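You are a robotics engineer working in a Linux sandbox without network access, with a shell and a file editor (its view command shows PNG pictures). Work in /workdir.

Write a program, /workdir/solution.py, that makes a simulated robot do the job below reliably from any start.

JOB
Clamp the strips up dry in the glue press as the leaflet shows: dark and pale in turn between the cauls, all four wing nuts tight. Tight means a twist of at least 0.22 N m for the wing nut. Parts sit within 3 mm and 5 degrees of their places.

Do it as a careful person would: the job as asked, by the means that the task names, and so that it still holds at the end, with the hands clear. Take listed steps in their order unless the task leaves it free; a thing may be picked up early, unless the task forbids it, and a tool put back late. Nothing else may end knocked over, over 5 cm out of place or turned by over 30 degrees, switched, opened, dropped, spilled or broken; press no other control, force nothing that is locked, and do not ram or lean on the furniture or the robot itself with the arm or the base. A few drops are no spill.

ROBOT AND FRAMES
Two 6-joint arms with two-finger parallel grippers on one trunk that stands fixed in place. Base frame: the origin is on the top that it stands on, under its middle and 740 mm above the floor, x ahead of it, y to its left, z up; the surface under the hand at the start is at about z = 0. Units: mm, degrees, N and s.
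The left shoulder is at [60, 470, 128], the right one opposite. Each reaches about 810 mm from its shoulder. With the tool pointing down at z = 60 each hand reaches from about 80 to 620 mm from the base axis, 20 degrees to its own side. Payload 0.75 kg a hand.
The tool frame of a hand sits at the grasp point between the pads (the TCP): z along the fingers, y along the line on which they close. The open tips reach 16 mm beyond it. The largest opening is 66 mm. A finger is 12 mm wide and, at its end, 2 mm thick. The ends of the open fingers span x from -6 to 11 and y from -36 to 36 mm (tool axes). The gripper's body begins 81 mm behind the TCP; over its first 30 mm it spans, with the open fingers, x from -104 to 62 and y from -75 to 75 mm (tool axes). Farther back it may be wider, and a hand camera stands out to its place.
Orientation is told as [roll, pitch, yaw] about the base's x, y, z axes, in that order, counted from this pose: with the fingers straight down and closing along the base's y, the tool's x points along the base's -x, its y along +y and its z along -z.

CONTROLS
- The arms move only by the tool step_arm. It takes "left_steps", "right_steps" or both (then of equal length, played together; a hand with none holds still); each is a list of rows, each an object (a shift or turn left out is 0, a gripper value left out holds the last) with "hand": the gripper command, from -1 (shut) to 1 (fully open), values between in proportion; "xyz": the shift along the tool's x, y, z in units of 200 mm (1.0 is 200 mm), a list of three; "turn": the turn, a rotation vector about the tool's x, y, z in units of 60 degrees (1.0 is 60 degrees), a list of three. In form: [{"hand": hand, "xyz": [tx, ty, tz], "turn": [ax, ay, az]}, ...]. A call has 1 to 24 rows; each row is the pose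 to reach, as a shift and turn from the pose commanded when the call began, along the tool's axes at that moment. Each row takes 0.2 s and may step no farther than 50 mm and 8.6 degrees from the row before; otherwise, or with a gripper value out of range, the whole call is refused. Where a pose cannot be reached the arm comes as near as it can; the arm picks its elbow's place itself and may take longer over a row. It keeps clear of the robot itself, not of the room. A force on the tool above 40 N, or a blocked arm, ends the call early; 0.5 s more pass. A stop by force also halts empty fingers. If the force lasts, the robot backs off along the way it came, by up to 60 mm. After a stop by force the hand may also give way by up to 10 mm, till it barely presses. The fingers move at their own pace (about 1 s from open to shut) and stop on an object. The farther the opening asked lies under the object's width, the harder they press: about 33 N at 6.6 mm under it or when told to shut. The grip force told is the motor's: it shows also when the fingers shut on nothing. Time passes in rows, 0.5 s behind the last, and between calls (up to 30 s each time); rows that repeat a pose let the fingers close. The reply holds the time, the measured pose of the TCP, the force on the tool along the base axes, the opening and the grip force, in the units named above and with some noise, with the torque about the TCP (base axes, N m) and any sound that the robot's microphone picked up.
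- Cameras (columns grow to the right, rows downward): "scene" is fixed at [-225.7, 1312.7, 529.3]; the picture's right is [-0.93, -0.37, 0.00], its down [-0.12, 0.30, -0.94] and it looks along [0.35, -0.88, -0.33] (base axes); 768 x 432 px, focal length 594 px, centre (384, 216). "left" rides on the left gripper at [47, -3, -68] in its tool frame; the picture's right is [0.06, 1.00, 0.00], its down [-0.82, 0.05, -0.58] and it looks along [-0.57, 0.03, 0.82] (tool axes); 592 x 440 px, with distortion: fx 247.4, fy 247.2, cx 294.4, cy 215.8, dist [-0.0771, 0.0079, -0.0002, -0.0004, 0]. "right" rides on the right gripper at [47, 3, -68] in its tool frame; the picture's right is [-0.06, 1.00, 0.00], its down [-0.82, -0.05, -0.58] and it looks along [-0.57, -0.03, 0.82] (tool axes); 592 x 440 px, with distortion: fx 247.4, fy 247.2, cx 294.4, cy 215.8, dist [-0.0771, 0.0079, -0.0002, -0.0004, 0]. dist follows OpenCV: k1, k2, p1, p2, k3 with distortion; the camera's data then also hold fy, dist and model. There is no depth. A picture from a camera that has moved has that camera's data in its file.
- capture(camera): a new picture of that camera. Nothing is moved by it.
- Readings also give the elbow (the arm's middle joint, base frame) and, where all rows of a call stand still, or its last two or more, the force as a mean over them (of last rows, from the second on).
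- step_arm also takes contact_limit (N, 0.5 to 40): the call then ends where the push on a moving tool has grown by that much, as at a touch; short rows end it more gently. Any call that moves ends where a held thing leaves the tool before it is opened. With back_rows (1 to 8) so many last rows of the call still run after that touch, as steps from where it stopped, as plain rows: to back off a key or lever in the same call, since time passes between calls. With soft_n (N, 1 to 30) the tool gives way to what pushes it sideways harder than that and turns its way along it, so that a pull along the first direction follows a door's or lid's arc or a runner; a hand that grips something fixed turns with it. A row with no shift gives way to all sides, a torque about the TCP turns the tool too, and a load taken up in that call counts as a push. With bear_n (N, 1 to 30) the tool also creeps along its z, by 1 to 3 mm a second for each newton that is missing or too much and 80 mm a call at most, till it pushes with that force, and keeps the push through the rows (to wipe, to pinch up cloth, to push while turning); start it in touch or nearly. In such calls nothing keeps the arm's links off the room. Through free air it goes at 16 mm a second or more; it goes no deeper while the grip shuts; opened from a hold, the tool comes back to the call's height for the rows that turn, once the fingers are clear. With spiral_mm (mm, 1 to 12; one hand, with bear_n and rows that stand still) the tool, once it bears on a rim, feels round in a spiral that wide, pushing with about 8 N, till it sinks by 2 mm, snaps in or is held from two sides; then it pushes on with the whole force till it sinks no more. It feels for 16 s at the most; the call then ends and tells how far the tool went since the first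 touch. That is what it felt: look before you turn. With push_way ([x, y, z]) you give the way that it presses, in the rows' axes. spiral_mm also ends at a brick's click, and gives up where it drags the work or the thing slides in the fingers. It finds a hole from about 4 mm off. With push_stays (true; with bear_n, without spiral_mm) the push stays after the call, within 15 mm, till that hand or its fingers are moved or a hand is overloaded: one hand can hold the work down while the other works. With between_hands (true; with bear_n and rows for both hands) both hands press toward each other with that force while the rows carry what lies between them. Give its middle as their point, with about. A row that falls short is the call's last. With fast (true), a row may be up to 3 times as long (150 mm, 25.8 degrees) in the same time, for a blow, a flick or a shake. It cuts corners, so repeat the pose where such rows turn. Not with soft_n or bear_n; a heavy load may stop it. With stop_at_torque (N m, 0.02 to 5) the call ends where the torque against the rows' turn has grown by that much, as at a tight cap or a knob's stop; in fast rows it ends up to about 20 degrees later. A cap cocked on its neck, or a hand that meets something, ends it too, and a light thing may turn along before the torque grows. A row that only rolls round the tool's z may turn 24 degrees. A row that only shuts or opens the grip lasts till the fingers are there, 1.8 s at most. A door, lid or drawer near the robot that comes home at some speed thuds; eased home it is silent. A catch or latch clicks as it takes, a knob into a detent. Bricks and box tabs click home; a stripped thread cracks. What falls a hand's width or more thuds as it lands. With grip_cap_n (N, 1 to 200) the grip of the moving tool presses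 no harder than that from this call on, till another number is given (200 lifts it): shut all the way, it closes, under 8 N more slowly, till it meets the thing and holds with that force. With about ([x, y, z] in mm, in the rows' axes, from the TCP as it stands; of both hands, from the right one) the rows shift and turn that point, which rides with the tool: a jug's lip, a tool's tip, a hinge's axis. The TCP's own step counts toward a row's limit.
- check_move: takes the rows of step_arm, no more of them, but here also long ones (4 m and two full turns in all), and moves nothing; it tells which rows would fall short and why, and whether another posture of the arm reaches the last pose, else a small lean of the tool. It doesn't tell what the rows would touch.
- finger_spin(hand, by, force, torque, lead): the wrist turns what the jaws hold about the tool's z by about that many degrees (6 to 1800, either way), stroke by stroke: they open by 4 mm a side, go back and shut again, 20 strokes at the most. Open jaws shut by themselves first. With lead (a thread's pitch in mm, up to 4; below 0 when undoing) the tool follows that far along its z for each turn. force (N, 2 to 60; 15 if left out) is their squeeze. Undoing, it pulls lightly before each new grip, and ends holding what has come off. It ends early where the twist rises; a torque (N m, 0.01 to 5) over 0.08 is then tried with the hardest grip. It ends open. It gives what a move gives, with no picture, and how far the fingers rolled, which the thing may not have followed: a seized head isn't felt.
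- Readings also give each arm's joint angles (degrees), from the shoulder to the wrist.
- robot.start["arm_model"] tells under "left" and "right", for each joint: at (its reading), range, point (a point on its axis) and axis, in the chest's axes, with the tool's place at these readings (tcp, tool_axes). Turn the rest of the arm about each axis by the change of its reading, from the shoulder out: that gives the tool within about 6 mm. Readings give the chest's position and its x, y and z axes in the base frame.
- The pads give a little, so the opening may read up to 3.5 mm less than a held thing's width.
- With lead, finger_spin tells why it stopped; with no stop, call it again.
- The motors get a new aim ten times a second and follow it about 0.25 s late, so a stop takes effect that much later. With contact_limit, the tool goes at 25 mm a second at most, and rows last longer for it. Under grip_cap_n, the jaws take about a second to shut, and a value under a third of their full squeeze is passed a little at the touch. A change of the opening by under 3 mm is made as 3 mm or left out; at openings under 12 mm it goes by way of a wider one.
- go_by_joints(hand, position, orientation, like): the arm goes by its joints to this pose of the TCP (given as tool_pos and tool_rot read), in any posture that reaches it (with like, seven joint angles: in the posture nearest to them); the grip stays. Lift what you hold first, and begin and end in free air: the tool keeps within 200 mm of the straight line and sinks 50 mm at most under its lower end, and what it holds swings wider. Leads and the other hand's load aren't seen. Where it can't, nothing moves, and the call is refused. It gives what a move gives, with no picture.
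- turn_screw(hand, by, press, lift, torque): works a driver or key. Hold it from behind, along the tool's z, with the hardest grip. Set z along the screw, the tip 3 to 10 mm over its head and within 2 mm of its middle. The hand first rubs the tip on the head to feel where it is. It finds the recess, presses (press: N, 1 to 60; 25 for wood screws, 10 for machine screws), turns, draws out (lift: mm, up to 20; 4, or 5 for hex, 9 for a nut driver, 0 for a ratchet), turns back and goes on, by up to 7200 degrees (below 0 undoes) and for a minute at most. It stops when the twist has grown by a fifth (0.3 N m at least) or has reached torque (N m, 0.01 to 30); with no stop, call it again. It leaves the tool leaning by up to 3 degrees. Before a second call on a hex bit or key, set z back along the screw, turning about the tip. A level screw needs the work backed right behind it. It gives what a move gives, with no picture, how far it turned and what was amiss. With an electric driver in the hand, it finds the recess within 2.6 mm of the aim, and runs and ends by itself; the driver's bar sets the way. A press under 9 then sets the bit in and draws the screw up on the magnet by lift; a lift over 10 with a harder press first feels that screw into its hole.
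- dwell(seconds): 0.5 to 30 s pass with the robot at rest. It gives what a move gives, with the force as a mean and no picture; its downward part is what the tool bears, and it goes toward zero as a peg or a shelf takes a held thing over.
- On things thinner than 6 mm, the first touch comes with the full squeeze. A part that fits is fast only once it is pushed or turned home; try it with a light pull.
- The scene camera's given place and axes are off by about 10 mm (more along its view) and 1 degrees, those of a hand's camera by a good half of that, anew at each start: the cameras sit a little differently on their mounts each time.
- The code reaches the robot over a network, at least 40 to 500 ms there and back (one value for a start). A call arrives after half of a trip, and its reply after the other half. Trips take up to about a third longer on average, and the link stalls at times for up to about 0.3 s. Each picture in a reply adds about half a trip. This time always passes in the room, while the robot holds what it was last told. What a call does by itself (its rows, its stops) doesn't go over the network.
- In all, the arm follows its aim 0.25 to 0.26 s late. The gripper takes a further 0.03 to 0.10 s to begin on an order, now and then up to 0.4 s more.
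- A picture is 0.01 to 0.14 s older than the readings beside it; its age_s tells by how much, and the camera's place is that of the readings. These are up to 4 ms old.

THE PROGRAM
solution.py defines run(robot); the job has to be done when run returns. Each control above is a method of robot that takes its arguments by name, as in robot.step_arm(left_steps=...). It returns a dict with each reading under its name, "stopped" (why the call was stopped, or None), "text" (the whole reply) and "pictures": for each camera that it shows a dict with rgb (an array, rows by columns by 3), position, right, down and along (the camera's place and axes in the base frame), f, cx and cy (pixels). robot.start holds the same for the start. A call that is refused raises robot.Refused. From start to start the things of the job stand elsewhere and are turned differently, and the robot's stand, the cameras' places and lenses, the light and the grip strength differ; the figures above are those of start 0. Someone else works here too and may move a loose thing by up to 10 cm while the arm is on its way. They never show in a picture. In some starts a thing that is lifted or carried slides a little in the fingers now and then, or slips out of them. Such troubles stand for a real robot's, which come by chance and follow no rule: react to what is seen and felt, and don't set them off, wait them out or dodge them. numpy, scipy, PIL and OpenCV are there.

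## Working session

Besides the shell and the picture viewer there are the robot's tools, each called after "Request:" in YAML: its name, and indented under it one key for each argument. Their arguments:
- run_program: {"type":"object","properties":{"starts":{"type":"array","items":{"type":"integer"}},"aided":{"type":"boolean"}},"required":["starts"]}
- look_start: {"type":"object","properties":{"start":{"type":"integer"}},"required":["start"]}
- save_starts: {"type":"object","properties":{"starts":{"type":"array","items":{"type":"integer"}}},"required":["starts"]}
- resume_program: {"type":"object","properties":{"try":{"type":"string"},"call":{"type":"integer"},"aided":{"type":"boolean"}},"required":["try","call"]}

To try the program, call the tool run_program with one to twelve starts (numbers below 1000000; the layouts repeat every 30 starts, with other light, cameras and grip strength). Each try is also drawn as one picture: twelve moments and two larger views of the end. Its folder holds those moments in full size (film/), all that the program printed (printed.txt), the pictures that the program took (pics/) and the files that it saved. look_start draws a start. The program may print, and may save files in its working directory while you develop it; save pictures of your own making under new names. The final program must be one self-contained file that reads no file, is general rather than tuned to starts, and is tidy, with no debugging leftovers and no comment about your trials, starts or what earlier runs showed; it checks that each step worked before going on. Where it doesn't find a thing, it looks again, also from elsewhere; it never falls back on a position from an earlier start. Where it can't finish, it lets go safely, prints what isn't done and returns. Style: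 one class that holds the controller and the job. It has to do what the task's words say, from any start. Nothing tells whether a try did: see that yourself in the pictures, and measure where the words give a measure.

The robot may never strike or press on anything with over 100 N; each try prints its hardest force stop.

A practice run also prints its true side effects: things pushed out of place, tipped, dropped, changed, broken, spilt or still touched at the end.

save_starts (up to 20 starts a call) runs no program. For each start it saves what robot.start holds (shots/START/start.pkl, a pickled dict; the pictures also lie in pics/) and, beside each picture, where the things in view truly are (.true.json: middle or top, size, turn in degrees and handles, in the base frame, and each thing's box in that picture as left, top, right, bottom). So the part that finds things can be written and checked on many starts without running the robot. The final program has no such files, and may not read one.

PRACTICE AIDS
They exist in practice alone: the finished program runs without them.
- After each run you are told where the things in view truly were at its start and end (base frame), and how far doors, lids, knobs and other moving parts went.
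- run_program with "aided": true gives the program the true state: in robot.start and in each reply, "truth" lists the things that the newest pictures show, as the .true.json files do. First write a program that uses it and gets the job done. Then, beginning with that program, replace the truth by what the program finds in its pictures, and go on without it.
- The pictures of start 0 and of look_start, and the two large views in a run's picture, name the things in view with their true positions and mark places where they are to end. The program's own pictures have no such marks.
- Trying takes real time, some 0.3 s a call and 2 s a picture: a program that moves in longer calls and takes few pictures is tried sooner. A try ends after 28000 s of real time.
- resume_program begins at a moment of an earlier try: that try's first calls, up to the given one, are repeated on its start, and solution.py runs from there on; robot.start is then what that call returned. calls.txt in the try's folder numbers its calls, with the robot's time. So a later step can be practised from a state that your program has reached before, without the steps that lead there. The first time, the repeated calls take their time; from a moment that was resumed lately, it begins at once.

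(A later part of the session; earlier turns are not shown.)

```bash
cd /workdir; cat src/p9_job.py
```

```text
    # --------------------------------------------------------------- steps

    def at_seat(self, name, seat):
        """The placed thing of this name that is at a seat, or None."""
        for thing in self.named(name):
            offset = np.abs(thing.pose[:3, 3] - (self.press.pose @ seat)[:3, 3])
            if thing.placed and (offset < (15, 15, 15 if name not in LAYERS else 9)).all():
                return thing
        return None

    def bring(self, name, seat, spins, grips, depth, spare=0.0, entries=None, enough=3.3):
        """Fetch a thing and start it on its way down to a seat on the press, which lies depth below the entry."""
        goals = [make_goal(self.press.pose @ seat @ spin, depth + 22, spare) for spin in spins]
        plan = self.fetch(name, apply(self.press.pose, seat[:3, 3] * (1, 10, 1)), lambda thing: grips(thing, goals))
        seat = inverse(self.press.pose) @ plan.goal.pose
        entries = entries or (lambda plan: [shifted(self.press.pose @ seat, depth * UP)])
        shift = self.thread(plan.thing, lambda: entries(plan), enough)
        return plan, shifted(self.press.pose @ seat, shift)

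    def leave(self, plan, pose, height, rise=25):
        """Lower a threaded thing to a height over its seat, and let it go."""
        self.lower(plan.thing, shifted(pose, height * UP), 8)
        self.let_go(plan, pose, rise)
        plan.thing.placed = True

    def check_seat(self, view, thing, spread):
        """See that a thing is where it was left; otherwise it counts as lost."""
        self.assume(thing, thing.pose, spread, thing.pivot)
        if not self.measure(view, thing):
            thing.lost = True
            raise Trouble(f"the {thing.name} is not seen in its place")

    def check_flat(self, view, plank, seat):
        """See that a plank lies right down on its seat; otherwise it has to be laid again."""
        self.check_seat(view, plank, (1, 1, 2, 1, 1, 0.7))
        if abs(plank.pose[2, 3] - seat[2, 3]) > 3.5 or lean(plank.pose) > 8:
            plank.placed, plank.lost, plank.plan = False, True, None
            raise Trouble(f"the {plank.name} does not lie flat")
        self.rest(plank, frame((*plank.pose[:2, 3], seat[2, 3]), (0, 0, heading(plank.pose[:, 0]))), 1, 0.5)

    def inspect(self):
        """Look down on the press, and see how the top plank lies and how the pins stand in it."""
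        centre = apply(self.press.pose, (0, 0, 100))
        arm = next((arm for arm in self.arms if self.held(arm)), self.nearest_arm(centre))
        view = self.peek(arm, centre, 170, slant=10, facing=0)
        planks = [thing for thing in self.things if thing.placed and thing.name in LAYERS]
        top = max(planks, key=lambda plank: plank.pose[2, 3], default=None)
        guided = top and self.measure(view, top) and top.pose[2, 3] > PRESS_TOP + 20
        for pin in self.named("guide pin"):
            if pin.placed:
                foot = min(apply(self.press.pose, [(*hole, PIN_TOP - 91) for hole in PIN_HOLES]),
                           key=lambda foot: size(foot - pin.pose[:3, 3]))
                way, play = pin.pose[:3, 2], 1.5
                if guided:
                    way = min(apply(top.pose, top.shape.keys * (1, 1, 0)) - foot, key=size)
                    play = min(play, 0.5 / size(way) / RAD)
                pose = frame(foot, np.cross(UP, unit(way)) / RAD) @ frame((0, 0, 40))
                self.assume(pin, pose, (0.3, 0.3, 0.15, play, play, 0), (0, 0, -40))
                self.measure(view, pin)
        return view

    def set_pin(self, hole):
        seat = frame((*hole, PIN_TOP - 51))
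        if not self.at_seat("guide pin", seat):
            spins = [turned(x=end) @ turned(z=spin) for end in (0, 180) for spin in range(0, 360, 15)]
            plan, pose = self.bring("guide pin", seat, spins, lambda pin, goals: (pin_grips(), goals), HOLE_DEPTH,
                                    enough=7)
            self.leave(plan, pose, -2, 35)
        pin = self.at_seat("guide pin", seat)
        self.check_seat(self.inspect(), pin, (0.4, 0.4, 1, 1.5, 1.5, 0))

    def plank_ways(self, plank, goals):
        """A plank that lies goes to the press; one on its narrow side is set down aslant, so that it topples."""
        if on_side(plank.shape, plank.pose):
            return side_grips(plank.shape), self.table_goals(plank.shape, [(turned(x=48), range(0, 360, 15), 0)])
        return plank_grips(plank.shape), goals

    def pin_entries(self, plan):
        """A plank's poses as it meets the pins: both at once, or one after the other if they splay."""
        keys = plan.thing.shape.keys
        tops = sorted((np.r_[apply(pin.pose, (0, 0, 51))[:2], PIN_TOP] for pin in self.named("guide pin")),
                      key=lambda top: -top @ plan.goal.pose[:3, 0])
        level = turned(z=heading(tops[0] - tops[1]))
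        if abs(size(tops[0] - tops[1]) - size(keys[0] - keys[1])) < 1.5 or PIN_TOP - plan.goal.pose[2, 3] < 20:
            return [shifted(level, np.mean(tops - apply(level, keys), 0))]
        slanted = [level @ turned(y=slant) for slant in (3.5, 2.5)]
        return [shifted(pose, top - apply(pose, key)) for pose, top, key in zip(slanted, tops, keys)]

    def stack(self, name, level):
        """Lay a plank over the pins; the top one steers them and all under it, so it is laid again if it is off."""
        shape = PLANKS[name]
        seat = frame((0, 0, level + shape.thickness / 2), (0, 0, 90))
        for tolerance in (2.2, 2.6, math.inf):
            if not self.at_seat(name, seat):
                plan, pose = self.bring(name, seat, (turned(), turned(z=180)), self.plank_ways, PIN_TOP - level,
                                        min(32, PIN_TOP - level - 8), self.pin_entries)
                self.leave(plan, pose, plan.fall - 1)
            plank = self.at_seat(name, seat)
            self.check_flat(self.inspect(), plank, seat)
            if level + shape.thickness < STACK_TOP or size((plank.pose - self.press.pose)[:2, 3]) < tolerance:
                return
            plank.placed = False

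    def lay_batten(self, y):
        seat = frame((0, y, STACK_TOP + BATTEN.thickness / 2))
        if not self.at_seat("cross batten", seat):
            plan, pose = self.bring("cross batten", seat, (turned(), turned(z=180)), self.plank_ways,
                                    STUD_TOP - STACK_TOP, 12)
            self.leave(plan, pose, plan.fall - 1)
        batten = self.at_seat("cross batten", seat)
        arm = self.nearest_arm(batten.pose[:3, 3])
        self.check_flat(self.peek(arm, batten.pose[:3, 3], 150, facing=-90 * arm.side), batten, seat)

    def set_washer(self, stud):
        seat = frame((*stud, (BATTEN_TOP + WASHER_TOP) / 2))
        if not self.at_seat("washer", seat):
            plan, pose = self.bring("washer", seat, yawed(180, 15), lambda washer, goals: (washer_grips(), goals),
                                    STUD_TOP - BATTEN_TOP)
            self.leave(plan, pose, 2)
            self.check_seat(self.look(plan.arm), plan.thing, (0.5, 0.5, 2, 1, 1, 0))
        self.rest(self.at_seat("washer", seat), self.press.pose @ seat, 0.5)

    def nut_ways(self, nut, goals):
        """A nut that stands goes to its stud; one that lies is first stood up, or else taken to the bare table."""
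        tipped = math.acos(min(1.0, nut.pose[2, 2])) / RAD
        if tipped < 45:
            return nut_grips(), goals
        lying = turned(z=-heading(nut.pose[:, 2])) @ shifted(nut.pose, -nut.pose[:3, 3])
        goals = self.table_goals(NUT, [(turned(y=short - tipped) @ lying, range(0, 360, 20), cost)
                                       for short, cost in ((0, 0), (12, 1), (24, 2), (ASLANT, 4), (80, 30))])
        # Past the ends of the rack the hand can lean far enough to set down a nut that it holds by the hub.
        for x, side in itertools.product((-28, 22), (1, -1)):
            spot = self.rack.pose @ frame((x, side * 133, RACK_TOP), (0, 0, -90 * side))
            if all(size(other.pose[:3, 3] - spot[:3, 3]) > 55 for other in self.named("wing nut") if other is not nut):
                goals += [make_goal(spot @ pose, 35, 0, 2 * math.cos(spin * RAD) ** 2, False)
                          for spin in range(0, 360, 15)
                          for pose in resting(NUT, turned(y=ASLANT) @ turned(z=spin), range(-60, 61, 15))]
        return lying_grips(inverse(lying)), goals

    def set_nut(self, stud):
        """Put a nut on a stud and run it down to just over its washer."""
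        seat = frame((*stud, STUD_TOP - 4.5))
        if not self.at_seat("wing nut", seat):
            plan, pose = self.bring("wing nut", seat, yawed(180, 15), self.nut_ways, 4.5, enough=2.6)
            self.leave(plan, pose, -1)
        nut = self.at_seat("wing nut", seat)
        nut.stud, nut.drags = stud, []
        nut.arm = min(self.arms, key=lambda arm: self.solve(arm, hand_pose(nut.pose[:3, 3]))[1])
        self.assume(nut, nut.pose, (0.5, 0.5, 1.5, 2, 2, 5))
        for _ in range(20):
            self.reach_nut(nut)
            to_go = (nut.pose[2, 3] - WASHER_TOP - 0.7) / PITCH * 360
            if to_go < 60 and nut.drags:
                return self.rise(nut.arm, 35)
            self.spin(nut, np.clip(to_go, 30, 180))
        raise Trouble("the wing nut does not run down")

    def reach_nut(self, nut, behind=0):
        """Set the open fingers round a nut on its stud, so far behind its wing tips, with the wrist wound back."""
        def grip():
            centre = np.r_[nut.pose[:2, 3], nut.pose[2, 3] + 19]
            poses = [hand_pose(centre, heading(nut.pose[:, 0]) + behind + facing) for facing in (90, 270)]
            return min(poses, key=lambda pose: abs(joint_angles(arm.side, inverse(arm.base.pose) @ pose)[0][5]
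                                                   - arm.offset[5] - arm.side * 70))

        arm = nut.arm
        if size(self.tool(arm)[:3, 3] - grip()[:3, 3]) < 4:
            self.roll(arm, arm.side * (arm.q[5] - self.joints_for(arm, grip())[5]), 22)
        else:
            self.travel(arm, grip(), WING_SPAN + 12)
        view = self.look(arm)
        self.measure(view, self.at_seat("washer", frame((*nut.stud, WASHER_TOP))))
        if self.trial(view, nut).match < SURE:
            # The fingers may have come off the wings in the last stroke.
            upright = self.press.pose @ frame((*nut.stud, min(nut.pose[2, 3], STUD_TOP - 4.5)))
            poses = [nut.pose] + [upright @ spin for spin in yawed(90, 15)]
            nut.pose = max((self.confirm([view], nut, pose, (0.5, 0.5, 1, 1, 1, 6)) for pose in poses),
                           key=lambda fit: fit.match).pose
        if not self.measure(view, nut, SEEN, [(0.5, 0.5, 2, 3, 3, 20)]):
            nut.lost = True
            raise Trouble("the wing nut is not seen on its stud")
        self.settle(arm, grip(), 1.3, [np.zeros(3), (0, 15, 0)])

    def take_hold(self, nut, width):
        """Shut the fingers on a nut; return how far the wrist can turn it, which is 0 after a miss."""
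        self.set_fingers(nut.arm, 0)
        return nut.arm.side * nut.arm.q[5] + 162 if -5 < nut.arm.width - width < 3 else 0

    def end_stroke(self, nut, went):
        self.set_fingers(nut.arm, WING_SPAN + 12)
        nut.pose = shifted(nut.pose @ turned(z=-went), -went / 360 * PITCH * UP)
        self.doubt(nut, (0.15, 0.15, 0.3, 0.7, 0.7, 6))

    def roll(self, arm, angle, pace, **options):
        """Turn the wrist clockwise, by pace a row; return the twist against that, infinite after a stop."""
        arm.way[5] = -arm.side * np.sign(angle)
        angles = [*np.linspace(0, angle, int(abs(angle) / pace) + 2)[1:], angle]
        stopped = self.send(arm, [arm.command - arm.side * each * np.eye(6)[5] for each in angles], **options)
        return math.inf if stopped else arm.reply[arm.name + "_ft_torque"][2]

    def spin(self, nut, angle):
        """A quick stroke by the wing tips; tell whether the nut ran freely, with only the wrist's drag felt."""
        arm, angle, twist = nut.arm, min(angle, self.take_hold(nut, WING_SPAN)), math.inf
        start = arm.q[5]
        if angle > 0:
            twist = self.roll(arm, angle, 20 if nut.pose[2, 3] > WASHER_TOP + 0.5 else 7.9, stop_at_torque=0.22)
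        self.end_stroke(nut, arm.side * (start - arm.q[5]))
        free = twist < np.median(nut.drags or [0.3]) + 0.25
        nut.drags += [twist] * bool(free)
        return free

    def creep(self, nut):
        """A slow stroke by the hub, where the fingers wedge against the wings; tell whether the nut was tight."""
        self.reach_nut(nut, 70)
        most, drag, twist, went = min(130, self.take_hold(nut, HUB)), np.median(nut.drags), 0.0, 0.0
        while went < most and twist < TIGHT:
            step = np.clip((TIGHT + 0.02 - twist) / TWIST_PER_DEGREE, 1.5, 5)
            twist, went = self.roll(nut.arm, step, 9) - drag, went + step
        self.end_stroke(nut, max(0, went - 15))
        return TIGHT <= twist < math.inf and went < 40

    def tighten(self):
        """Draw the nuts down in turn, so that the battens stay level, till a whole round finds all of them tight."""
        nuts = [self.at_seat("wing nut", frame((*stud, WASHER_TOP))) for stud in STUDS]
        for stud, nut in zip(STUDS, nuts):
            if nut is None:
                self.set_nut(stud)
                return self.tighten()
        for loose in (nuts[:2], nuts[2:]):
            for nut in loose * 6:
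                if nut in loose:
                    self.reach_nut(nut)
                    loose = loose if self.spin(nut, 180) else [each for each in loose if each is not nut]
        firm = 0
        for nut in nuts * 15:
            firm = firm + 1 if self.creep(nut) else 0
            if firm == len(nuts):
                return None
        raise Trouble("the wing nuts do not get tight")

    def empty_hands(self):
        """Lay aside what the hands still hold, note what they have lost, and raise them."""
        for arm in self.arms:
            thing = self.held(arm)
            if thing:
                self.send(arm, [arm.command] * 5)
                if arm.width < thing.plan.width - 6:
                    thing.pose, thing.holder, thing.lost = self.where(thing), None, True
            if arm.at_work:
                self.set_fingers(arm, arm.asked if self.held(arm) else min(OPEN, max(arm.asked, arm.width + 8)))
                with contextlib.suppress(NoWay):
                    self.rise(arm, 30)
            if self.held(arm):
                self.lay_aside(thing)

    def recover(self):
        self.empty_hands()
        self.find_lost()

    def persist(self, step, *arguments):
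        """Do a step; after a mishap, put things right and do it again."""
        for arm in self.arms:
            arm.tried = []
        for attempt in range(6):
            try:
                if attempt:
                    self.recover()
                return step(*arguments)
            except (Trouble, self.robot.Refused) as trouble:
                if attempt == 5:
                    raise
                print(f"Trying again, as {trouble}.")

    def steps(self):
        """The job in the leaflet's order: words, method and arguments."""
        yield "finding the parts", self.survey
        for hole in PIN_HOLES:
            yield "guide pins", self.set_pin, hole
        level = PRESS_TOP
        for name in LAYERS:
            yield "stack of cauls and strips", self.stack, name, level
            level += PLANKS[name].thickness
        for y in (64, -64):
            yield "cross battens", self.lay_batten, y
        yield "washers", self.find_nuts
        for stud in STUDS:
            yield "washers", self.set_washer, stud
        for stud in STUDS:
            yield "wing nuts", self.set_nut, stud
        yield "tightening", self.tighten

    def work(self):
        steps = list(self.steps())
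        try:
            while steps:
                self.persist(*steps[0][1:])
                steps.pop(0)
            print("Done: the strips are clamped up and all four wing nuts are tight.")
        except Exception as trouble:  # Whatever went wrong, the hands have to be emptied and cleared.
            print(f"Not done, as {trouble}: {', '.join(dict.fromkeys(step[0] for step in steps))}.")
            for _ in range(3):
                with contextlib.suppress(Trouble, self.robot.Refused):
                    self.empty_hands()
                    break
        for arm in self.arms:
            with contextlib.suppress(Trouble, self.robot.Refused):
                self.park(arm)


def run(robot):
    GluePress(robot).work()
```

```bash
cd /workdir; cat src/p6_plan.py
```

```text
    # ------------------------------------------------------------ planning

    def obstacles(self, arm=None, but=None):
        """Points on everything that an arm has to keep off."""
        bodies = [(self.where(thing), thing.shape) for thing in self.things if thing is not but and not thing.holder]
        bodies += [(frame((60, y, 0)), ARM_FOOT) for y in (470, -470)] + [(np.eye(4), MAST)]
        if self.press and not self.named("leaflet"):
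            bodies += [(shifted(self.press.pose, (260, y, 0)), LEAFLET) for y in (60, -60)]
        if arm:
            other = self.other(arm)
            bodies += [(self.tool(other) @ pose, shape) for pose, shape in hand_parts(other.width)]
        return np.vstack([apply(pose, shape.cloud) for pose, shape in bodies])

    def wall_gap(self, points):
        return min(arm.wall - (arm.side * points[:, 1]).max() for arm in self.arms)

    def room(self, cloud, tool, width, load=None):
        """Clearance of the hand, and of what it holds, from a cloud, the table and the side walls."""
        parts = hand_parts(width) + ([(load.pose, load.shape)] if load else [])
        parts = [(tool @ pose, shape) for pose, shape in parts]
        corners = np.vstack([apply(pose, shape.corners) for pose, shape in parts])
        floor = corners[:, 2].min()
        return min(gap_to(cloud, parts), max(floor, min(3 * floor, 6)), self.wall_gap(corners))

    def within_reach(self, arm, tool):
        """The pose drawn toward the shoulder till the arm reaches it with ease."""
        inward = unit((arm.base.pose[:3, 3] - apply(tool, (0, 0, -HAND_LENGTH))) * (1, 1, 0))
        for distance in range(0, 300, 5):
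            if self.solve(arm, shifted(tool, distance * inward))[1] < REACH - 5:
                return shifted(tool, distance * inward)
        return tool

    def route(self, arm, goal, width):
        """Legs that lead to a pose: away from the start, across, and in to the goal."""
        cloud, load, start = self.obstacles(arm), self.held(arm), self.tool(arm)
        ends = [(pose[:3, 3], self.room(cloud, pose, width, load)) for pose in (start, goal)]

        def clear(leg, limits, widening=0.0, least=-math.inf):
            for tool in (self.tool(arm, leg[k]) for k in self.random.permutation(len(leg))):
                needed = min(20, *(gap - 1.5 + widening * size(tool[:3, 3] - at) for at, gap in limits))
                if self.room(cloud, tool, width, load) < max(needed, least):
                    return False
            return True

        def ways_out(pose, q):
            yield 0, [q]
            ways = [(UP, 0), (-pose[:3, 2], 5)] + [(unit(turned(z=a)[:3, 0] + 2 * UP), 60) for a in range(0, 360, 90)]
            for (way, extra), distance in itertools.product(ways, (30, 60, 100, 150, 210)):
                try:
                    top = self.within_reach(arm, shifted(pose, distance * way))
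                    yield distance + extra, [q] + self.straight(arm, pose, top)
                except NoWay:
                    continue

        if ends[1][1] < 0:
            raise NoWay("the hand has no room")
        outs, ins, checked = list(ways_out(start, arm.q)), list(ways_out(goal, self.joints_for(arm, goal))), {}
        for (_, out), (_, back) in sorted(itertools.product(outs, ins), key=lambda pair: pair[0][0] + pair[1][0]):
            for leg, end in zip((out, back), ends):
                if id(leg) not in checked:
                    checked[id(leg)] = clear(leg[1:], [end])
            if checked[id(out)] and checked[id(back)]:
                swing = np.abs(back[-1] - out[-1]) @ (9, 8, 7, 3, 4, 2)
                across = list(np.linspace(out[-1], back[-1], int(swing / 18) + 2)[1:])
                if all(self.reserve(arm, q) > 0 for q in across) and clear(across, ends, 0.15, 0.5):
                    return [leg for leg in (out[1:], across, back[-2::-1]) if leg]
        raise NoWay("the arm has no clear way")

    def viewpoint(self, arm, target, distance, facing, slant, clearance=25):
        """The free pose nearest to the one asked from which the camera has target just ahead of the fingers."""
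        cloud, options = self.obstacles(), []
        for swing, tip, back in itertools.product(range(-180, 180, 15), range(-10, 41, 10), (1, 1.25, 1.6)):
            tool = hand_pose((0, 0, 0), facing + swing, slant + tip - 12)
            ray = apply(tool @ turned(y=-12), UP)
            tool = shifted(tool, target - back * distance * ray - apply(tool, arm.mount.pose[:3, 3]))
            if slant + tip <= 65:
                cost = (swing / 30) ** 2 + (tip / 12) ** 2 + 8 * (back - 1) + self.strain(arm, tool) / 2
                options.append((cost, tool))
        for cost, tool in sorted(options, key=lambda option: option[0]):
            if cost < math.inf and self.room(cloud, tool, OPEN, self.held(arm)) >= clearance:
                return cost, tool
        return math.inf, None

    def peek(self, arm, target, distance, swing=0, slant=15, facing=None):
        """Go and look at a point; swing turns the camera from the arm's own direction."""
        target = np.array(target, float)
        if facing is None:
            facing = heading(target - arm.shoulder[:3, 3]) + arm.side * swing
        tool = self.viewpoint(arm, target, distance, facing, slant)[1]
        if tool is None:
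            raise NoWay("there is no place to look from")
        self.travel(arm, tool, None if self.held(arm) else OPEN)
        return self.look(arm) if self.rack else self.snap(arm)

    def nearest_arm(self, point):
        return min(self.arms, key=lambda arm: size(point[:2] - arm.shoulder[:2, 3]) - 40 * arm.at_work)

    def level(self, points):
        """Height of the highest flat surface under some points."""
        surfaces = [(self.press.pose, (62, 125), PRESS_TOP), (self.rack.pose, (50, 160), RACK_TOP)]
        surfaces += [(thing.pose, thing.shape.corners[-1, :2], thing.pose[2, 3] + thing.shape.thickness / 2)
                     for thing in self.things if thing.placed and thing.name in PLANKS]
        return max((top for pose, half, top in surfaces
                    if (np.abs(apply(inverse(pose), points)[..., :2]) < half).all(-1).any()), default=0.0)

    def plan(self, thing, grips, goals, arms=None):
        """The easiest arm, grip and goal for moving a thing, or None."""
        def room_above(tool, opening, heights):
            near, gap = cloud[np.abs(cloud[:, 1] - tool[1, 3]) < 230], math.inf
            for height in heights:
                gap = gap if gap < 1.2 else min(gap, self.room(near, shifted(tool, height * UP), opening))
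            return gap

        def hidden(arm, grip, goal):
            pose = shifted(goal.pose, goal.rise / 2 * UP)
            eye = (pose @ grip @ arm.mount.pose)[:3, 3]
            return 1 - visible(eye, apply(pose, thing.shape.keys), [(self.press.pose, PRESS)]).mean()

        cloud, options = self.obstacles(but=thing), []
        for grip in grips:
            tool = thing.pose @ grip.tool
            tips = apply(tool, box((-1.3, 8.5), (-grip.opening / 2, grip.opening / 2), [FINGERTIP]))
            lift = self.level(tips) + 1.6 - tips[:, 2].min()
            if tool[2, 2] > -0.5 or lift > grip.play:
                continue
            tool = shifted(tool, max(lift, 0) * UP)
            for arm in arms or self.arms:
                pick = Record(arm=arm, grip=inverse(thing.pose) @ tool, width=grip.width, opening=grip.opening,
                              gap=None)
                cost = grip.cost + (self.strain(arm, tool) + self.strain(arm, shifted(tool, HOVER * UP))) / 2
                for goal in goals if cost < math.inf else ():
                    end = goal.pose @ pick.grip
                    if end[2, 2] < -0.5:
                        strain = (self.strain(arm, end) + self.strain(arm, shifted(end, goal.rise * UP))) / 2
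                        options.append((cost + strain + goal.cost + 0.3 * self.other(arm).at_work, pick, goal))
        best = None
        for cost, pick, goal in sorted(options, key=lambda option: option[0]):
            if cost >= (best.cost if best else math.inf):
                break
            if pick.gap is None:
                pick.gap = room_above(thing.pose @ pick.grip, pick.opening, (0, 12, 28, HOVER))
            for fall in np.arange(0, goal.spare + 1, 4) if pick.gap > 1.2 else ():
                gap = room_above(goal.pose @ pick.grip, pick.opening, np.linspace(fall, goal.rise, 4))
                total = (cost + fall / 10 + max(0, 5 - pick.gap) + max(0, 6 - gap) / 2
                         + 8 * hidden(pick.arm, pick.grip, goal))
                if gap > 1.2 and total < (best.cost if best else math.inf):
                    best = Record(**vars(pick), thing=thing, origin=thing.pose, goal=goal, fall=fall, cost=total)
                if gap > 6:
                    break
        return best
```

```bash
cd /workdir; cat src/p5_motion.py src/p7_find.py
```

```text
    # -------------------------------------------------------------- motion

    def other(self, arm):
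        return self.arms[arm is self.arms[0]]

    @staticmethod
    def reserve(arm, q):
        """How far joint readings are from their limits, the elbow from the side wall, or the hand from its own arm."""
        swing, shoulder = (q + arm.offset)[:2] * RAD
        elbow = arm.side * arm.base.pose[1, 3] - UPPER_ARM[2] * math.sin(shoulder) * math.sin(swing) + 66
        reserve = min((q - JOINT_LOW).min(), (JOINT_HIGH - q).min(), (arm.wall - elbow) / 2)
        if q[2] > 125:
            x, y, z = apply(joint_frames(arm.side, q)[-1], HAND_CORNERS).T
            reserve = min(reserve, (np.hypot(x, y) - np.interp(z, (55, 75), (122, 80))).min())
        return reserve

    def solve(self, arm, tool):
        """Joint readings at which the tool truly is at a pose (None if out of reach), and the stretch."""
        q, stretch = joint_angles(arm.side, inverse(arm.base.pose) @ tool @ inverse(arm.slack.pose))
        q = q - arm.offset
        return q if stretch < REACH and self.reserve(arm, q) > 0 else None, stretch

    def joints_for(self, arm, tool):
        q = self.solve(arm, tool)[0]
        if q is None:
            raise NoWay("a pose is out of reach")
        return q

    def strain(self, arm, tool):
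        """How awkward a pose is for an arm, more so if the present step has tried it; infinite without reserve."""
        q, stretch = self.solve(arm, tool)
        if q is None or stretch > REACH - 4 or self.reserve(arm, q) < 5:
            return math.inf
        return ((max(0, stretch - 560) / 22) ** 2 + (max(0, stretch - 582) / 5) ** 2 + (q[3] / 50) ** 2
                + (q[5] / 130) ** 2 + sum(6 * math.exp(-(size(q - tried) / 12) ** 2) for tried in arm.tried))

    def send(self, arm, commands, width=None, **options):
        """Play commanded joint angles, one set to a row; tell whether that was cut short."""
        for first in range(0, len(commands), 24):
            start, rows = inverse(joint_frames(arm.side, arm.command)[-1]), []
            for q in commands[first:first + 24]:
                step = start @ joint_frames(arm.side, q)[-1]
                turn = turn_between(np.eye(4), step)
                rows.append({"xyz": (step[:3, 3] / 200).tolist(), "turn": (turn / 60).tolist()})
            if width is not None:
                arm.asked, rows[0]["hand"] = width, 2 * min(width, OPEN) / OPEN - 1
            reply = self.robot.step_arm(**{arm.name + "_steps": rows}, **options)
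            arm.command, arm.width, arm.reply = q, reply[arm.name + "_width"], reply
            self.note_joints(arm, self.read_joints(arm, self.read_tool(reply, arm.name)))
            if reply["stopped"] or "out of reach" in reply["text"]:
                # The robot has set its command anew; the next move in free air shows where to.
                arm.command, arm.trim, arm.adrift = arm.q, np.zeros((2, 6)), True
                return True
        return False

    @staticmethod
    def lead(arm, q):
        """How far the command has to be ahead of the joints, going the way they last went."""
        sag, friction = joint_lag(arm.side, q)
        return arm.way * friction - sag + np.where(arm.way > 0, *arm.trim)

    @staticmethod
    def paced(arm, commands, speed):
        """Rows along a string of commands that start and end gently; speed is in mm a row."""
        commands = np.array(commands)
        poses = [joint_frames(arm.side, q)[-1] for q in commands]
        effort = np.cumsum([0] + [max(size(b[:3, 3] - a[:3, 3]), 5.4 * size(turn_between(a, b)), 1e-3) / speed
                                  for a, b in zip(poses, poses[1:])])
        for count in itertools.count(2):
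            steps = np.minimum(1, np.minimum(np.arange(1, count + 1) / 2, np.arange(count, 0, -1) / 3))
            if steps.sum() >= effort[-1]:
                at = steps.cumsum() / steps.sum() * effort[-1]
                return list(np.array([np.interp(at, effort, joint) for joint in commands.T]).T)

    def follow(self, arm, legs, speed, width=None, free=True):
        """Take the joints through strings of readings; in free air, learn the lead from the result."""
        rows, last = [arm.command], arm.q
        for leg in legs:
            commands = [rows[-1]]
            for q in leg:
                way = np.where(np.abs(q - last) > 0.05, np.sign(q - last), arm.way)
                if (way != arm.way).any():
                    # Joints that turn back take up their friction before any of them moves on.
                    arm.way = way
                    commands.append(last + self.lead(arm, last))
                commands.append(q + self.lead(arm, q))
                last = q
            rows += self.paced(arm, commands, speed)
        if self.send(arm, rows[1:] + rows[-1:] * 2, width):
            arm.tried.append(arm.q)
            raise Trouble(f"the {arm.name} arm fell short ({arm.reply['stopped'] or 'out of reach'})")
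        if free and arm.adrift:
            arm.command, arm.adrift = arm.command + arm.q - last, False
        elif free:
            share = np.where([arm.way > 0, arm.way < 0], 0.5, 0.3)
            arm.trim = np.clip(arm.trim + share * (last - arm.q), -1.5, 1.5)

    def straight(self, arm, start, end, spacing=10.0):
        """Joint readings along a line; the arm may start a little beyond the limits that are kept here."""
        count = int(max(size(end[:3, 3] - start[:3, 3]), 3 * size(turn_between(start, end))) / spacing) + 1
        poses = (blend(start, end, k / count) for k in range(count))
        poses = list(itertools.dropwhile(lambda pose: self.solve(arm, pose)[0] is None, poses))
        return [self.joints_for(arm, pose) for pose in poses[1:] + [end]]

    def glide(self, arm, tool, speed=15, width=None, free=True):
        """Move in a straight line."""
        self.follow(arm, [self.straight(arm, self.tool(arm), tool)], speed, width, free)

    def settle(self, arm, tool, tolerance, points=(PINCH,), tries=8):
        """Correct the pose till the given points of the hand are where they should be; height counts less."""
        for attempt in range(tries + 1):
            miss = max(size(each * (1, 1, 0.4)) for each in apply(self.tool(arm), points) - apply(tool, points))
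            if miss < tolerance or attempt == tries:
                return miss
            self.follow(arm, [[self.joints_for(arm, tool)]], 15)

    def set_fingers(self, arm, width):
        self.send(arm, [arm.command], width)

    def travel(self, arm, goal, width=None):
        """Go to a pose by a way that is clear of everything known."""
        if self.other(arm).at_work:
            self.park(self.other(arm))
        self.move_clear(arm, goal, width)
        arm.at_work = True

    def move_clear(self, arm, goal, width=None):
        if width is not None and width < arm.width - 3:
            self.set_fingers(arm, width)
        legs = self.route(arm, goal, max(arm.width, width or 0))
        arm.trim *= 0.4
        self.follow(arm, legs, 30 if self.held(arm) else 40, width)

    def park(self, arm):
        self.move_clear(arm, hand_pose((320, arm.side * 460, 280)))
        arm.at_work = False

    # ------------------------------------------------------- finding things

    def find_press(self):
        for (x, y), arm in itertools.product(((250, 0), (330, 80), (180, -80)), self.arms):
            view = self.peek(arm, (x, y + arm.side * 30, 0), 370, slant=20, facing=0)
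            for pose in self.scan([view], PRESS, yawed(21, 3), (270, 0), (180, 280), 3, step=4):
                fit = self.confirm([view], stand_in(PRESS), pose, (6, 6, 12, 3, 3, 3))
                if fit.match > SURE and fit.count > 80:
                    self.press = self.new_thing("press", PRESS, frame(fit.pose[:3, 3] * (1, 1, 0),
                                                (0, 0, heading(fit.pose[:, 0]))), flat(20, 4))
                    self.measure(view, self.press)
                    return [view]
        raise Trouble("the press was not found")

    def tour(self, arm):
        """Pictures of the press from all round, of the arm's side of the table, and of the fingers."""
        views, centre = [], apply(self.press.pose, (0, 0, PRESS_TOP))
        for distance, swing, slant in ((330, 50, 15), (290, -50, 15), (300, -125, 5), (290, 0, 40),
                                       (270, 135, 5), (270, 65, 30)):
            for view in self.pictures(arm, [(centre + (0, arm.side * 25, 0), distance, swing, slant)]):
                self.measure(view, self.press, SURE)
                views.append(view)
        views += self.pictures(arm, [(centre + (170, arm.side * 70, 0), 300, 30, 35)]) + self.sweep(arm, 0)
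        self.travel(arm, hand_pose((380, arm.side * 455, 300), tilt=50))
        for width in (18, OPEN):
            self.set_fingers(arm, width)
            views.append(self.snap(arm))
            views[-1].fingers = True
        return views

    def sweep(self, arm, shift):
        """Pictures that cover the arm's side of the table, the first of them looking outward."""
        inner = self.press.pose[1, 3] + arm.side * 220
        rows = np.linspace(arm.side * 430, inner, 2 + (arm.side * inner < 180))
        spots = [(350, arm.side * 560, 90 * arm.side, 25)] + [(330, y, -90 * arm.side, 10) for y in rows]
        spots += [(x, arm.side * 380, 0, 10) for x in (440, 240)]
        return self.pictures(arm, [((x + shift, y + shift, 0), 370, 0, slant, facing + shift)
                                   for x, y, facing, slant in spots])

    def find_wall(self, arm, views):
        """How far out the table is free on an arm's side."""
        foot = Record(edges=line((-200, 0, 0), (200, 0, 0), (0, -arm.side, 0)), planes=[], rounds=(),
                      centre=np.zeros(3), radius=200.0)
        outermost = max((arm.side * apply(thing.pose, thing.shape.corners)[:, 1]).max() for thing in self.things)
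        nearest = max(outermost + 8, 570)
        for pose in self.scan(views, foot, yawed(3, 1), (370, arm.side * (nearest + 130)), (1, 130), 1, 0.4):
            return arm.side * pose[1, 3] - 8
        return nearest + 120

    def calibrate(self, views):
        """Work the arms' errors out anew from stored views, starting from the present estimate."""
        now = [arm.q for arm in self.arms]
        for arm in self.arms:
            self.doubt_arm(arm)
        for thing in self.things:
            self.assume(thing, thing.pose, flat(8, 2))
        for view in views:
            self.note_joints(view.arm, view.q)
            if hasattr(view, "fingers"):
                fingers = Record(shape=finger_outline(view.width), slot=None, holder=view.arm, pose=np.eye(4),
                                 pivot=np.zeros(3))
                view.fingers = self.measure(view, fingers, SURE)
            else:
                for thing in self.things:
                    self.measure(view, thing, SURE)
        for arm, q in zip(self.arms, now):
            self.note_joints(arm, q)
            self.assume(arm.slack, np.eye(4), SLACK)
        for view in views:
            view.camera = self.tool(view.arm, view.q) @ view.arm.mount.pose

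    def identify(self, views, thing, pose, spread, least):
        """The name of what the views show of this shape near a pose (None if nothing), and its fit."""
        fit = self.confirm(views, thing, pose, spread)
        colour = self.colour(fit.views, thing, fit.pose) if fit.match > least and fit.count > 35 else None
        return None if colour is None else part_name(thing.shape, colour, self.dark_from), fit

    def make_sure(self, fit, shape):
        """Identify a small part strictly, from closer by if it was only seen from afar."""
        point, views = apply(fit.pose, shape.centre), fit.views
        if fit.match < FAIR + 0.05 or min(size(view.camera[:3, 3] - point) for view in views) > 190:
            views = self.pictures(self.nearest_arm(point), [(point, 160, swing, 20) for swing in (-40, 50)]) or views
        return self.identify(views, stand_in(shape), fit.pose, LOOSE, FAIR)

    def spot(self, views, shape, centre, span, groups, spread, leads=()):
        """Names and poses of the unknown things of a shape in an area, the surest first; groups hold poses to try."""
        def is_new(pose):
            return all(size((apply(pose, shape.centre) - point) * (1, 1, 1 if small else 2.5)) > 20 for point in taken)

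        taken = [apply(thing.pose, thing.shape.centre) for thing in self.things if not (thing.holder or thing.lost)]
        small, poses = shape in SMALL_PARTS, [(pose, 0) for pose in leads]
        for rank, rests in enumerate(groups):
            likely = self.scan(views, shape, rests, centre, span, 14, 0.1, 2.5 / (1 + small))
            # Odd poses are scanned coarsely, so the random fit gets several goes at the likeliest.
            poses += [(pose, rank) for pose in likely + likely[:3] * 2 * rank]
        found = [(*self.identify(views, stand_in(shape), pose, spread,
                                 SEEN if small else SURE - 0.08 * on_side(shape, pose)), rank)
                 for pose, rank in poses if is_new(pose)]
        for name, fit, _ in sorted(found, key=lambda each: 0.03 * each[2] - each[1].match):
            if name and is_new(fit.pose):
                name, fit = self.make_sure(fit, shape) if small else (name, fit)
                taken.append(apply(fit.pose, shape.centre))
                if name:
                    yield name, fit.pose

    def named(self, name):
        return [thing for thing in self.things if thing.name == name]

    def shaped(self, shape):
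        return [thing for thing in self.things if thing.shape is shape]

    def survey(self):
        """Calibrate both arms and find the press, the rack and the planks."""
        self.things, self.press, self.rack = [], None, None
        for arm in self.arms:
            self.park(arm)
        views = self.find_press()
        for arm in self.arms:
            views += self.tour(arm)
        self.calibrate(views)
        table = [view for view in views if not hasattr(view, "fingers")]
        if not all(any(getattr(view, "fingers", None) for view in views if view.arm is arm) for arm in self.arms):
            raise Trouble("the fingers were not seen")
        for shift in (40, -40, None):
            behind = self.press.pose[:2, 3] + (205, 0)
            for pose in () if self.rack else self.scan(table, RACK, yawed(20, 2), behind, (100, 150), 1):
                fit = self.confirm(table, stand_in(RACK), pose, flat(3, 2))
                if fit.match > SEEN:
                    self.rack = self.new_thing("rack", RACK, fit.pose, flat(2, 1))
            for shape in (STRIP, BATTEN):
                for name, pose in self.spot(table, shape, *WHOLE_TABLE, [shape.rests], (2, 2, 1, 0.1, 0.1, 2)):
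                    if len(self.shaped(PLANKS[name])) < PLANK_COUNTS[PLANKS[name]]:
                        pose[2, 3] = PLANKS[name].thickness / 2
                        self.new_thing(name, PLANKS[name], pose, flat(2, 1))
            if self.rack and all(len(self.shaped(shape)) == count for shape, count in PLANK_COUNTS.items()):
                break
            if shift is None:
                raise Trouble("not all the parts were found")
            for arm in self.arms:
                more = self.sweep(arm, shift)
                more += self.pictures(arm, [(apply(self.press.pose, (130, shift, 0)), 300, shift, 25)])
                views, table = views + more, table + more
        self.calibrate(views)
        for arm in self.arms:
            arm.wall = self.find_wall(arm, table)
        self.sort_strips(table)
        self.find_leaflet(table)
        self.add_small_parts()

    def sort_strips(self, views):
        """Light and cameras shift the colours, so the darker half of the strips are the dark ones."""
        shades = {strip: darkness(self.colour(views, strip, strip.pose)) for strip in self.shaped(STRIP)}
        self.dark_from = np.median(list(shades.values()))
        for strip, shade in shades.items():
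            strip.name = "dark strip" if shade > self.dark_from else "pale strip"

    def find_leaflet(self, views):
        """The leaflet leans behind the rack; unless it is seen, the hands keep well away from there."""
        fit = max((self.confirm(views, stand_in(LEAFLET), self.rack.pose @ frame((80, y, 0)), (10, 30, 1, 0.1, 1, 2.5))
                   for y in (-60, 0, 60)), key=lambda fit: fit.match)
        if fit.match > SURE:
            self.new_thing("leaflet", LEAFLET, fit.pose, GRAIN)

    def add_small_parts(self):
        """Expect the pins and washers at their seats on the rack; each is looked for before it is taken."""
        for shape, seat in [(PIN, (0, y, 54)) for y in (140, -140)] + [(WASHER, (-28, y, 27.7)) for y in RACK_ROW]:
            self.new_thing(SMALL_PARTS[shape], shape, self.rack.pose @ frame(seat), flat(2, 0))

    def find_nuts(self):
        """Search for the wing nuts, which may stand or lie anywhere on the rack."""
        for y in RACK_ROW[len(self.named("wing nut")):]:
            self.new_thing("wing nut", NUT, self.rack.pose @ frame((22, y, RACK_TOP)), GRAIN).lost = True
        self.find_lost()

    def pictures(self, arm, shots):
        """Views for those of the shots (arguments of peek) that the arm can get to."""
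        views = []
        for shot in shots:
            with contextlib.suppress(NoWay):
                views.append(self.peek(arm, *shot))
        return views

    def searches(self, thing):
        """Ever wider sets of views for a lost thing, each with the middle and size of its area and poses to try."""
        point, shape, small = thing.pose[:3, 3].copy(), thing.shape, thing.shape in SMALL_PARTS
        tops = sorted({round(apply(each.pose, each.shape.corners)[:, 2].max()) for each in self.things
                       if each.placed and each.name in PLANKS})
        levels = [0, 11, RACK_TOP, PRESS_TOP] + tops[-3:] + [PIN_TOP, STUD_TOP] * (not small)
        groups = [[shifted(pose, level * UP) for level in levels for pose in poses]
                  for poses in (shape.rests, shape.props)]
        groups += [] if small else [[shifted(pose, level * UP) for level in (0, 14, PRESS_TOP) for pose in shape.steep]]
        if small and self.level(point) == RACK_TOP:
            views = [view for arm in self.arms for view in self.pictures(arm, [
                (apply(self.rack.pose, (15, arm.side * y, 27)), 140, swing, 30)
                for y, swing in ((100, -30), (35, 30))])]
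            yield views, self.rack.pose[:2, 3], (85, 185), [[shifted(pose, RACK_TOP * UP) for pose in shape.rests]]
            yield views, self.rack.pose[:2, 3], (120, 220), groups
        point[2] = min(point[2], 70 if self.level(point) >= PRESS_TOP else 10)
        arm = self.nearest_arm(point)
        views = self.pictures(arm, [(point, 190 if small else 290, swing, 12) for swing in (60, 0, -60)])
        yield views, point, (130, 130), groups
        for arm in self.arms if small else ():
            around = [point + 130 * turned(z=angle)[:3, 0] for angle in range(0, 360, 45)]
            views = views + self.pictures(arm, [(spot * (1, 1, 0), 230, 0, 10) for spot in around
                                                if arm.side * spot[1] > -150 and spot[0] > 80])
        if small:
            yield views, point, (240, 240), groups
        for shift in (30, -30):
            views = []
            for arm in self.arms:
                views += self.sweep(arm, shift)
                views += self.pictures(arm, [(apply(self.press.pose, (x, 0, 0)), 300, shift, 20) for x in (0, 130)])
            yield views, *WHOLE_TABLE, groups[:1 if small else 2]

    def can_lie(self, thing, pose):
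        """A part is not inside anything, and unless it is right down on the table something has to bear it."""
        shape, others = thing.shape, [(self.where(each), each.shape) for each in self.things if not each.lost]
        tilted = shape is not NUT and 12 < lean(pose) < (91 if shape is WASHER else 80)
        aloft = tilted or apply(pose, shape.corners)[:, 2].min() > 6
        return (gap_to(apply(pose, [shape.centre]), others) > -1
                and not (aloft and gap_to(self.obstacles(but=thing), [(pose, shape)]) > 8))

    def find_again(self, thing):
        """Search for a thing that is not where it was, and for others of its name that are lost."""
        def missing():
            return [each for each in self.named(thing.name) if each.lost]

        thing.lost = True
        leads = [thing.pose, thing.plan.origin] if thing.plan else [thing.pose]
        spread = LOOSE if thing.shape in SMALL_PARTS else (5, 5, 5, 7, 7, 4)
        for views, *area in self.searches(thing):
            for each in missing() if views else ():
                self.find_in_place(views, each)
            for name, pose in self.spot(views, thing.shape, *area, spread, leads) if views and missing() else ():
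                if name == thing.name and self.can_lie(thing, pose):
                    found = min(missing(), key=lambda each: size(each.pose[:3, 3] - pose[:3, 3]))
                    found.placed, found.plan = False, None
                    self.rest(found, pose)
                if not missing():
                    break
            if not thing.lost:
                return
        raise Trouble(f"a {thing.name} is lost")

    def find_in_place(self, views, thing):
        """See whether a lost thing has got to its place on the press after all."""
        if thing.placed or thing.plan and thing.plan.goal.final:
            pose = thing.pose if thing.placed else thing.plan.goal.pose
            least = FAIR if thing.shape in SMALL_PARTS else SEEN
            fits = [self.identify(views, stand_in(thing.shape, True), pose @ spin, (1.5, 1.5, 2, 3, 3, 3), least)
                    for spin in (yawed(90, 10) if thing.shape is NUT else [np.eye(4)])]
            name, fit = max(fits, key=lambda each: each[1].match)
            if name == thing.name and (name not in PLANKS or abs(fit.pose[2, 3] - pose[2, 3]) < 3.5):
                thing.placed = True
                self.rest(thing, fit.pose)

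    def find_lost(self):
        for thing in self.things:
            if thing.lost:
                self.find_again(thing)
```

```bash
cd /workdir; grep -v -e identify -e settle runs/072_start146/log.txt | tail -45 | cut -c1-220; ls runs/072_start146 | head -50; cat dev/t3.py
```

```text
   [1088] plan wing nut: none (0.1s)
   [1088] plan wing nut: left cost 58.3 gap 6.0 fall 0.0 open 34.16912147963659 | at [354.  15.  21.] lean 0 q6 66 str 551 -> at [354.  15.  21.] lean 0 q6 66 str 551 (0.0s)
   [1088] plan wing nut: left cost 58.8 gap 6.0 fall 0.0 open 34.16912147963659 | at [354.  15.  21.] lean 0 q6 66 str 551 -> at [295.  73.  37.] lean 0 q6 -112 str 476 (0.0s)
   [1088] plan wing nut: none (0.6s)
   [1088] plan wing nut: right cost 58.7 gap 6.0 fall 0.0 open 34.16912147963659 | at [354.  15.  21.] lean 0 q6 48 str 575 -> at [ 305. -273.   37.] lean 0 q6 28 str 335 (0.0s)
   [1088] plan wing nut: none (0.5s)
   [1088] plan wing nut: left cost 58.7 gap 6.0 fall 0.0 open 34.16912147963659 | at [354.  15.  21.] lean 0 q6 66 str 551 -> at [240.  73.  37.] lean 0 q6 -106 str 452 (0.0s)
   [1088] plan wing nut: none (0.5s)
   [1088] plan wing nut: right cost 58.7 gap 6.0 fall 0.0 open 34.16912147963659 | at [354.  15.  21.] lean 0 q6 48 str 575 -> at [ 250. -273.   37.] lean 0 q6 35 str 297 (0.0s)
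   [1088] plan wing nut: none (0.4s)
   [1088] plan wing nut: left cost 58.1 gap 6.0 fall 0.0 open 34.16912147963659 | at [354.  15.  21.] lean 0 q6 66 str 551 -> at [352.  65.  37.] lean 0 q6 -27 str 513 (0.0s)
   [1088] plan wing nut: left cost 37.9 gap 5.6 fall 0 open 57.0 | at [357.  71.  19.] lean 25 q6 -131 str 544 -> at [354. 399.  15.] lean 38 q6 -8 str 426 (0.4s)
   [1088] plan wing nut: none (0.1s)
   [1088] plan wing nut: left cost 58.7 gap 6.0 fall 0.0 open 34.16912147963659 | at [354.  15.  21.] lean 0 q6 66 str 551 -> at [185.  73.  37.] lean 0 q6 -99 str 433 (0.0s)
   [1088] plan wing nut: none (0.6s)
   [1088] plan wing nut: right cost 58.8 gap 6.0 fall 0.0 open 34.16912147963659 | at [354.  15.  21.] lean 0 q6 48 str 575 -> at [ 195. -273.   37.] lean 0 q6 44 str 264 (0.0s)
   [1088] plan wing nut: none (0.4s)
   [1088] plan wing nut: left cost 58.1 gap 6.0 fall 0.0 open 34.16912147963659 | at [354.  15.  21.] lean 0 q6 66 str 551 -> at [300. 110.  37.] lean 0 q6 5 str 448 (0.1s)
   [1088] plan wing nut: left cost 37.8 gap 5.6 fall 0 open 57.0 | at [302. 117.  19.] lean 25 q6 -114 str 431 -> at [354. 399.  15.] lean 38 q6 -8 str 426 (0.5s)
   [1088] plan wing nut: right cost 58.7 gap 6.0 fall 0.0 open 34.16912147963659 | at [354.  15.  21.] lean 0 q6 48 str 575 -> at [ 305. -315.   37.] lean 0 q6 -9 str 313 (0.1s)
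   [1088] plan wing nut: right cost 37.7 gap 5.6 fall 0 open 57.0 | at [ 299. -313.   19.] lean 25 q6 122 str 294 -> at [ 354. -399.   15.] lean 38 q6 -2 str 430 (0.4s)
   [1088] plan wing nut: left cost 58.1 gap 6.0 fall 0.0 open 34.16912147963659 | at [354.  15.  21.] lean 0 q6 66 str 551 -> at [245. 110.  37.] lean 0 q6 11 str 421 (0.1s)
   [1088] plan wing nut: left cost 37.9 gap 5.6 fall 0 open 57.0 | at [247. 117.  19.] lean 25 q6 -111 str 395 -> at [354. 399.  15.] lean 38 q6 -8 str 426 (0.6s)
   [1088] plan wing nut: right cost 58.7 gap 6.0 fall 0.0 open 34.16912147963659 | at [354.  15.  21.] lean 0 q6 48 str 575 -> at [ 250. -315.   37.] lean 0 q6 -2 str 271 (0.1s)
   [1088] plan wing nut: right cost 38.4 gap 6.0 fall 0 open 57.0 | at [ 240. -309.   18.] lean 10 q6 -71 str 260 -> at [ 350. -400.   19.] lean 53 q6 -162 str 444 (0.5s)
   [1092] see wing nut: NO 0.31 n117 twist [ 3.48 -5.01  0.03 -0.1   0.03 -4.19]
   [1092] find_again wing nut [350.46  11.24   5.93]
   [1098] plan wing nut: right cost 4.9 gap 1.2 fall 0.0 open 57.0 | at [351.  12.  21.] lean 1 q6 -21 str 572 -> at [ 288. -161.  159.] lean 0 q6 -4 str 449 (0.5s)
Trying again, as the arm has no clear way.
   [1099] recover
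   [1099] plan wing nut: right cost 4.6 gap 1.2 fall 0.0 open 57.0 | at [351.  12.  21.] lean 1 q6 -21 str 572 -> at [ 288. -161.  159.] lean 0 q6 -4 str 449 (0.5s)
Trying again, as the arm has no clear way.
   [1099] recover
   [1099] plan wing nut: right cost 4.6 gap 1.2 fall 0.0 open 57.0 | at [351.  12.  21.] lean 1 q6 -21 str 572 -> at [ 288. -161.  159.] lean 0 q6 -4 str 449 (0.5s)
Trying again, as the arm has no clear way.
   [1099] recover
   [1099] plan wing nut: right cost 4.6 gap 1.2 fall 0.0 open 57.0 | at [351.  12.  21.] lean 1 q6 -21 str 572 -> at [ 288. -161.  159.] lean 0 q6 -4 str 449 (0.5s)
Trying again, as the arm has no clear way.
   [1099] recover
   [1099] plan wing nut: right cost 4.6 gap 1.2 fall 0.0 open 57.0 | at [351.  12.  21.] lean 1 q6 -21 str 572 -> at [ 288. -161.  159.] lean 0 q6 -4 str 449 (0.5s)
Trying again, as the arm has no clear way.
   [1099] recover
   [1099] plan wing nut: right cost 4.6 gap 1.2 fall 0.0 open 57.0 | at [351.  12.  21.] lean 1 q6 -21 str 572 -> at [ 288. -161.  159.] lean 0 q6 -4 str 449 (0.5s)
Not done, as the arm has no clear way: wing nuts, tightening.
end: stage 22 call 1101 pics 296 wall 3769 cpu 1124
calls.txt
film
film.png
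log.txt
moves.txt
ov
pics
printed.txt
solution.py
state_01_70.pkl
state_01_92.pkl
state_02_142.pkl
state_03_171.pkl
state_04_201.pkl
state_05_237.pkl
state_06_262.pkl
state_06_277.pkl
state_06_287.pkl
state_06_295.pkl
state_07_377.pkl
state_08_403.pkl
state_09_430.pkl
state_10_456.pkl
state_11_484.pkl
state_11_502.pkl
state_12_544.pkl
state_12_563.pkl
state_13_599.pkl
state_14_609.pkl
state_15_632.pkl
state_16_657.pkl
state_17_679.pkl
state_18_704.pkl
state_18_719.pkl
state_19_811.pkl
state_20_902.pkl
state_20_916.pkl
state_21_1088.pkl
state_21_1099.pkl
views
__name__='x';exec(open('t1.py').read())
import json
class Fake:
    def __init__(f,run):
        f.files=sorted((x for x in glob.glob(f'/workdir/runs/{run}/pics/*.png') if not os.path.basename(x).startswith('000')),key=lambda x:int(os.path.basename(x).split('_')[0]))
        f.calls=[int(l.split()[0]) for l in open(f'/workdir/runs/{run}/calls.txt') if 'capture' in l]
        assert len(f.files)==len(f.calls),(len(f.files),len(f.calls))
    def capture(f,camera):
        p=json.load(open(f.file[:-4]+'.json'));p['rgb']=cv2.imread(f.file)[...,::-1];return {'pictures':{camera:p}}
def views(s,run,calls):
    s.robot=Fake(run);V=[]
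    for c in calls:
        s.robot.file=s.robot.files[s.robot.calls.index(c)];arm=s.arms['right' in s.robot.file];arm.width=66;V.append(s.look(arm))
    return V
```

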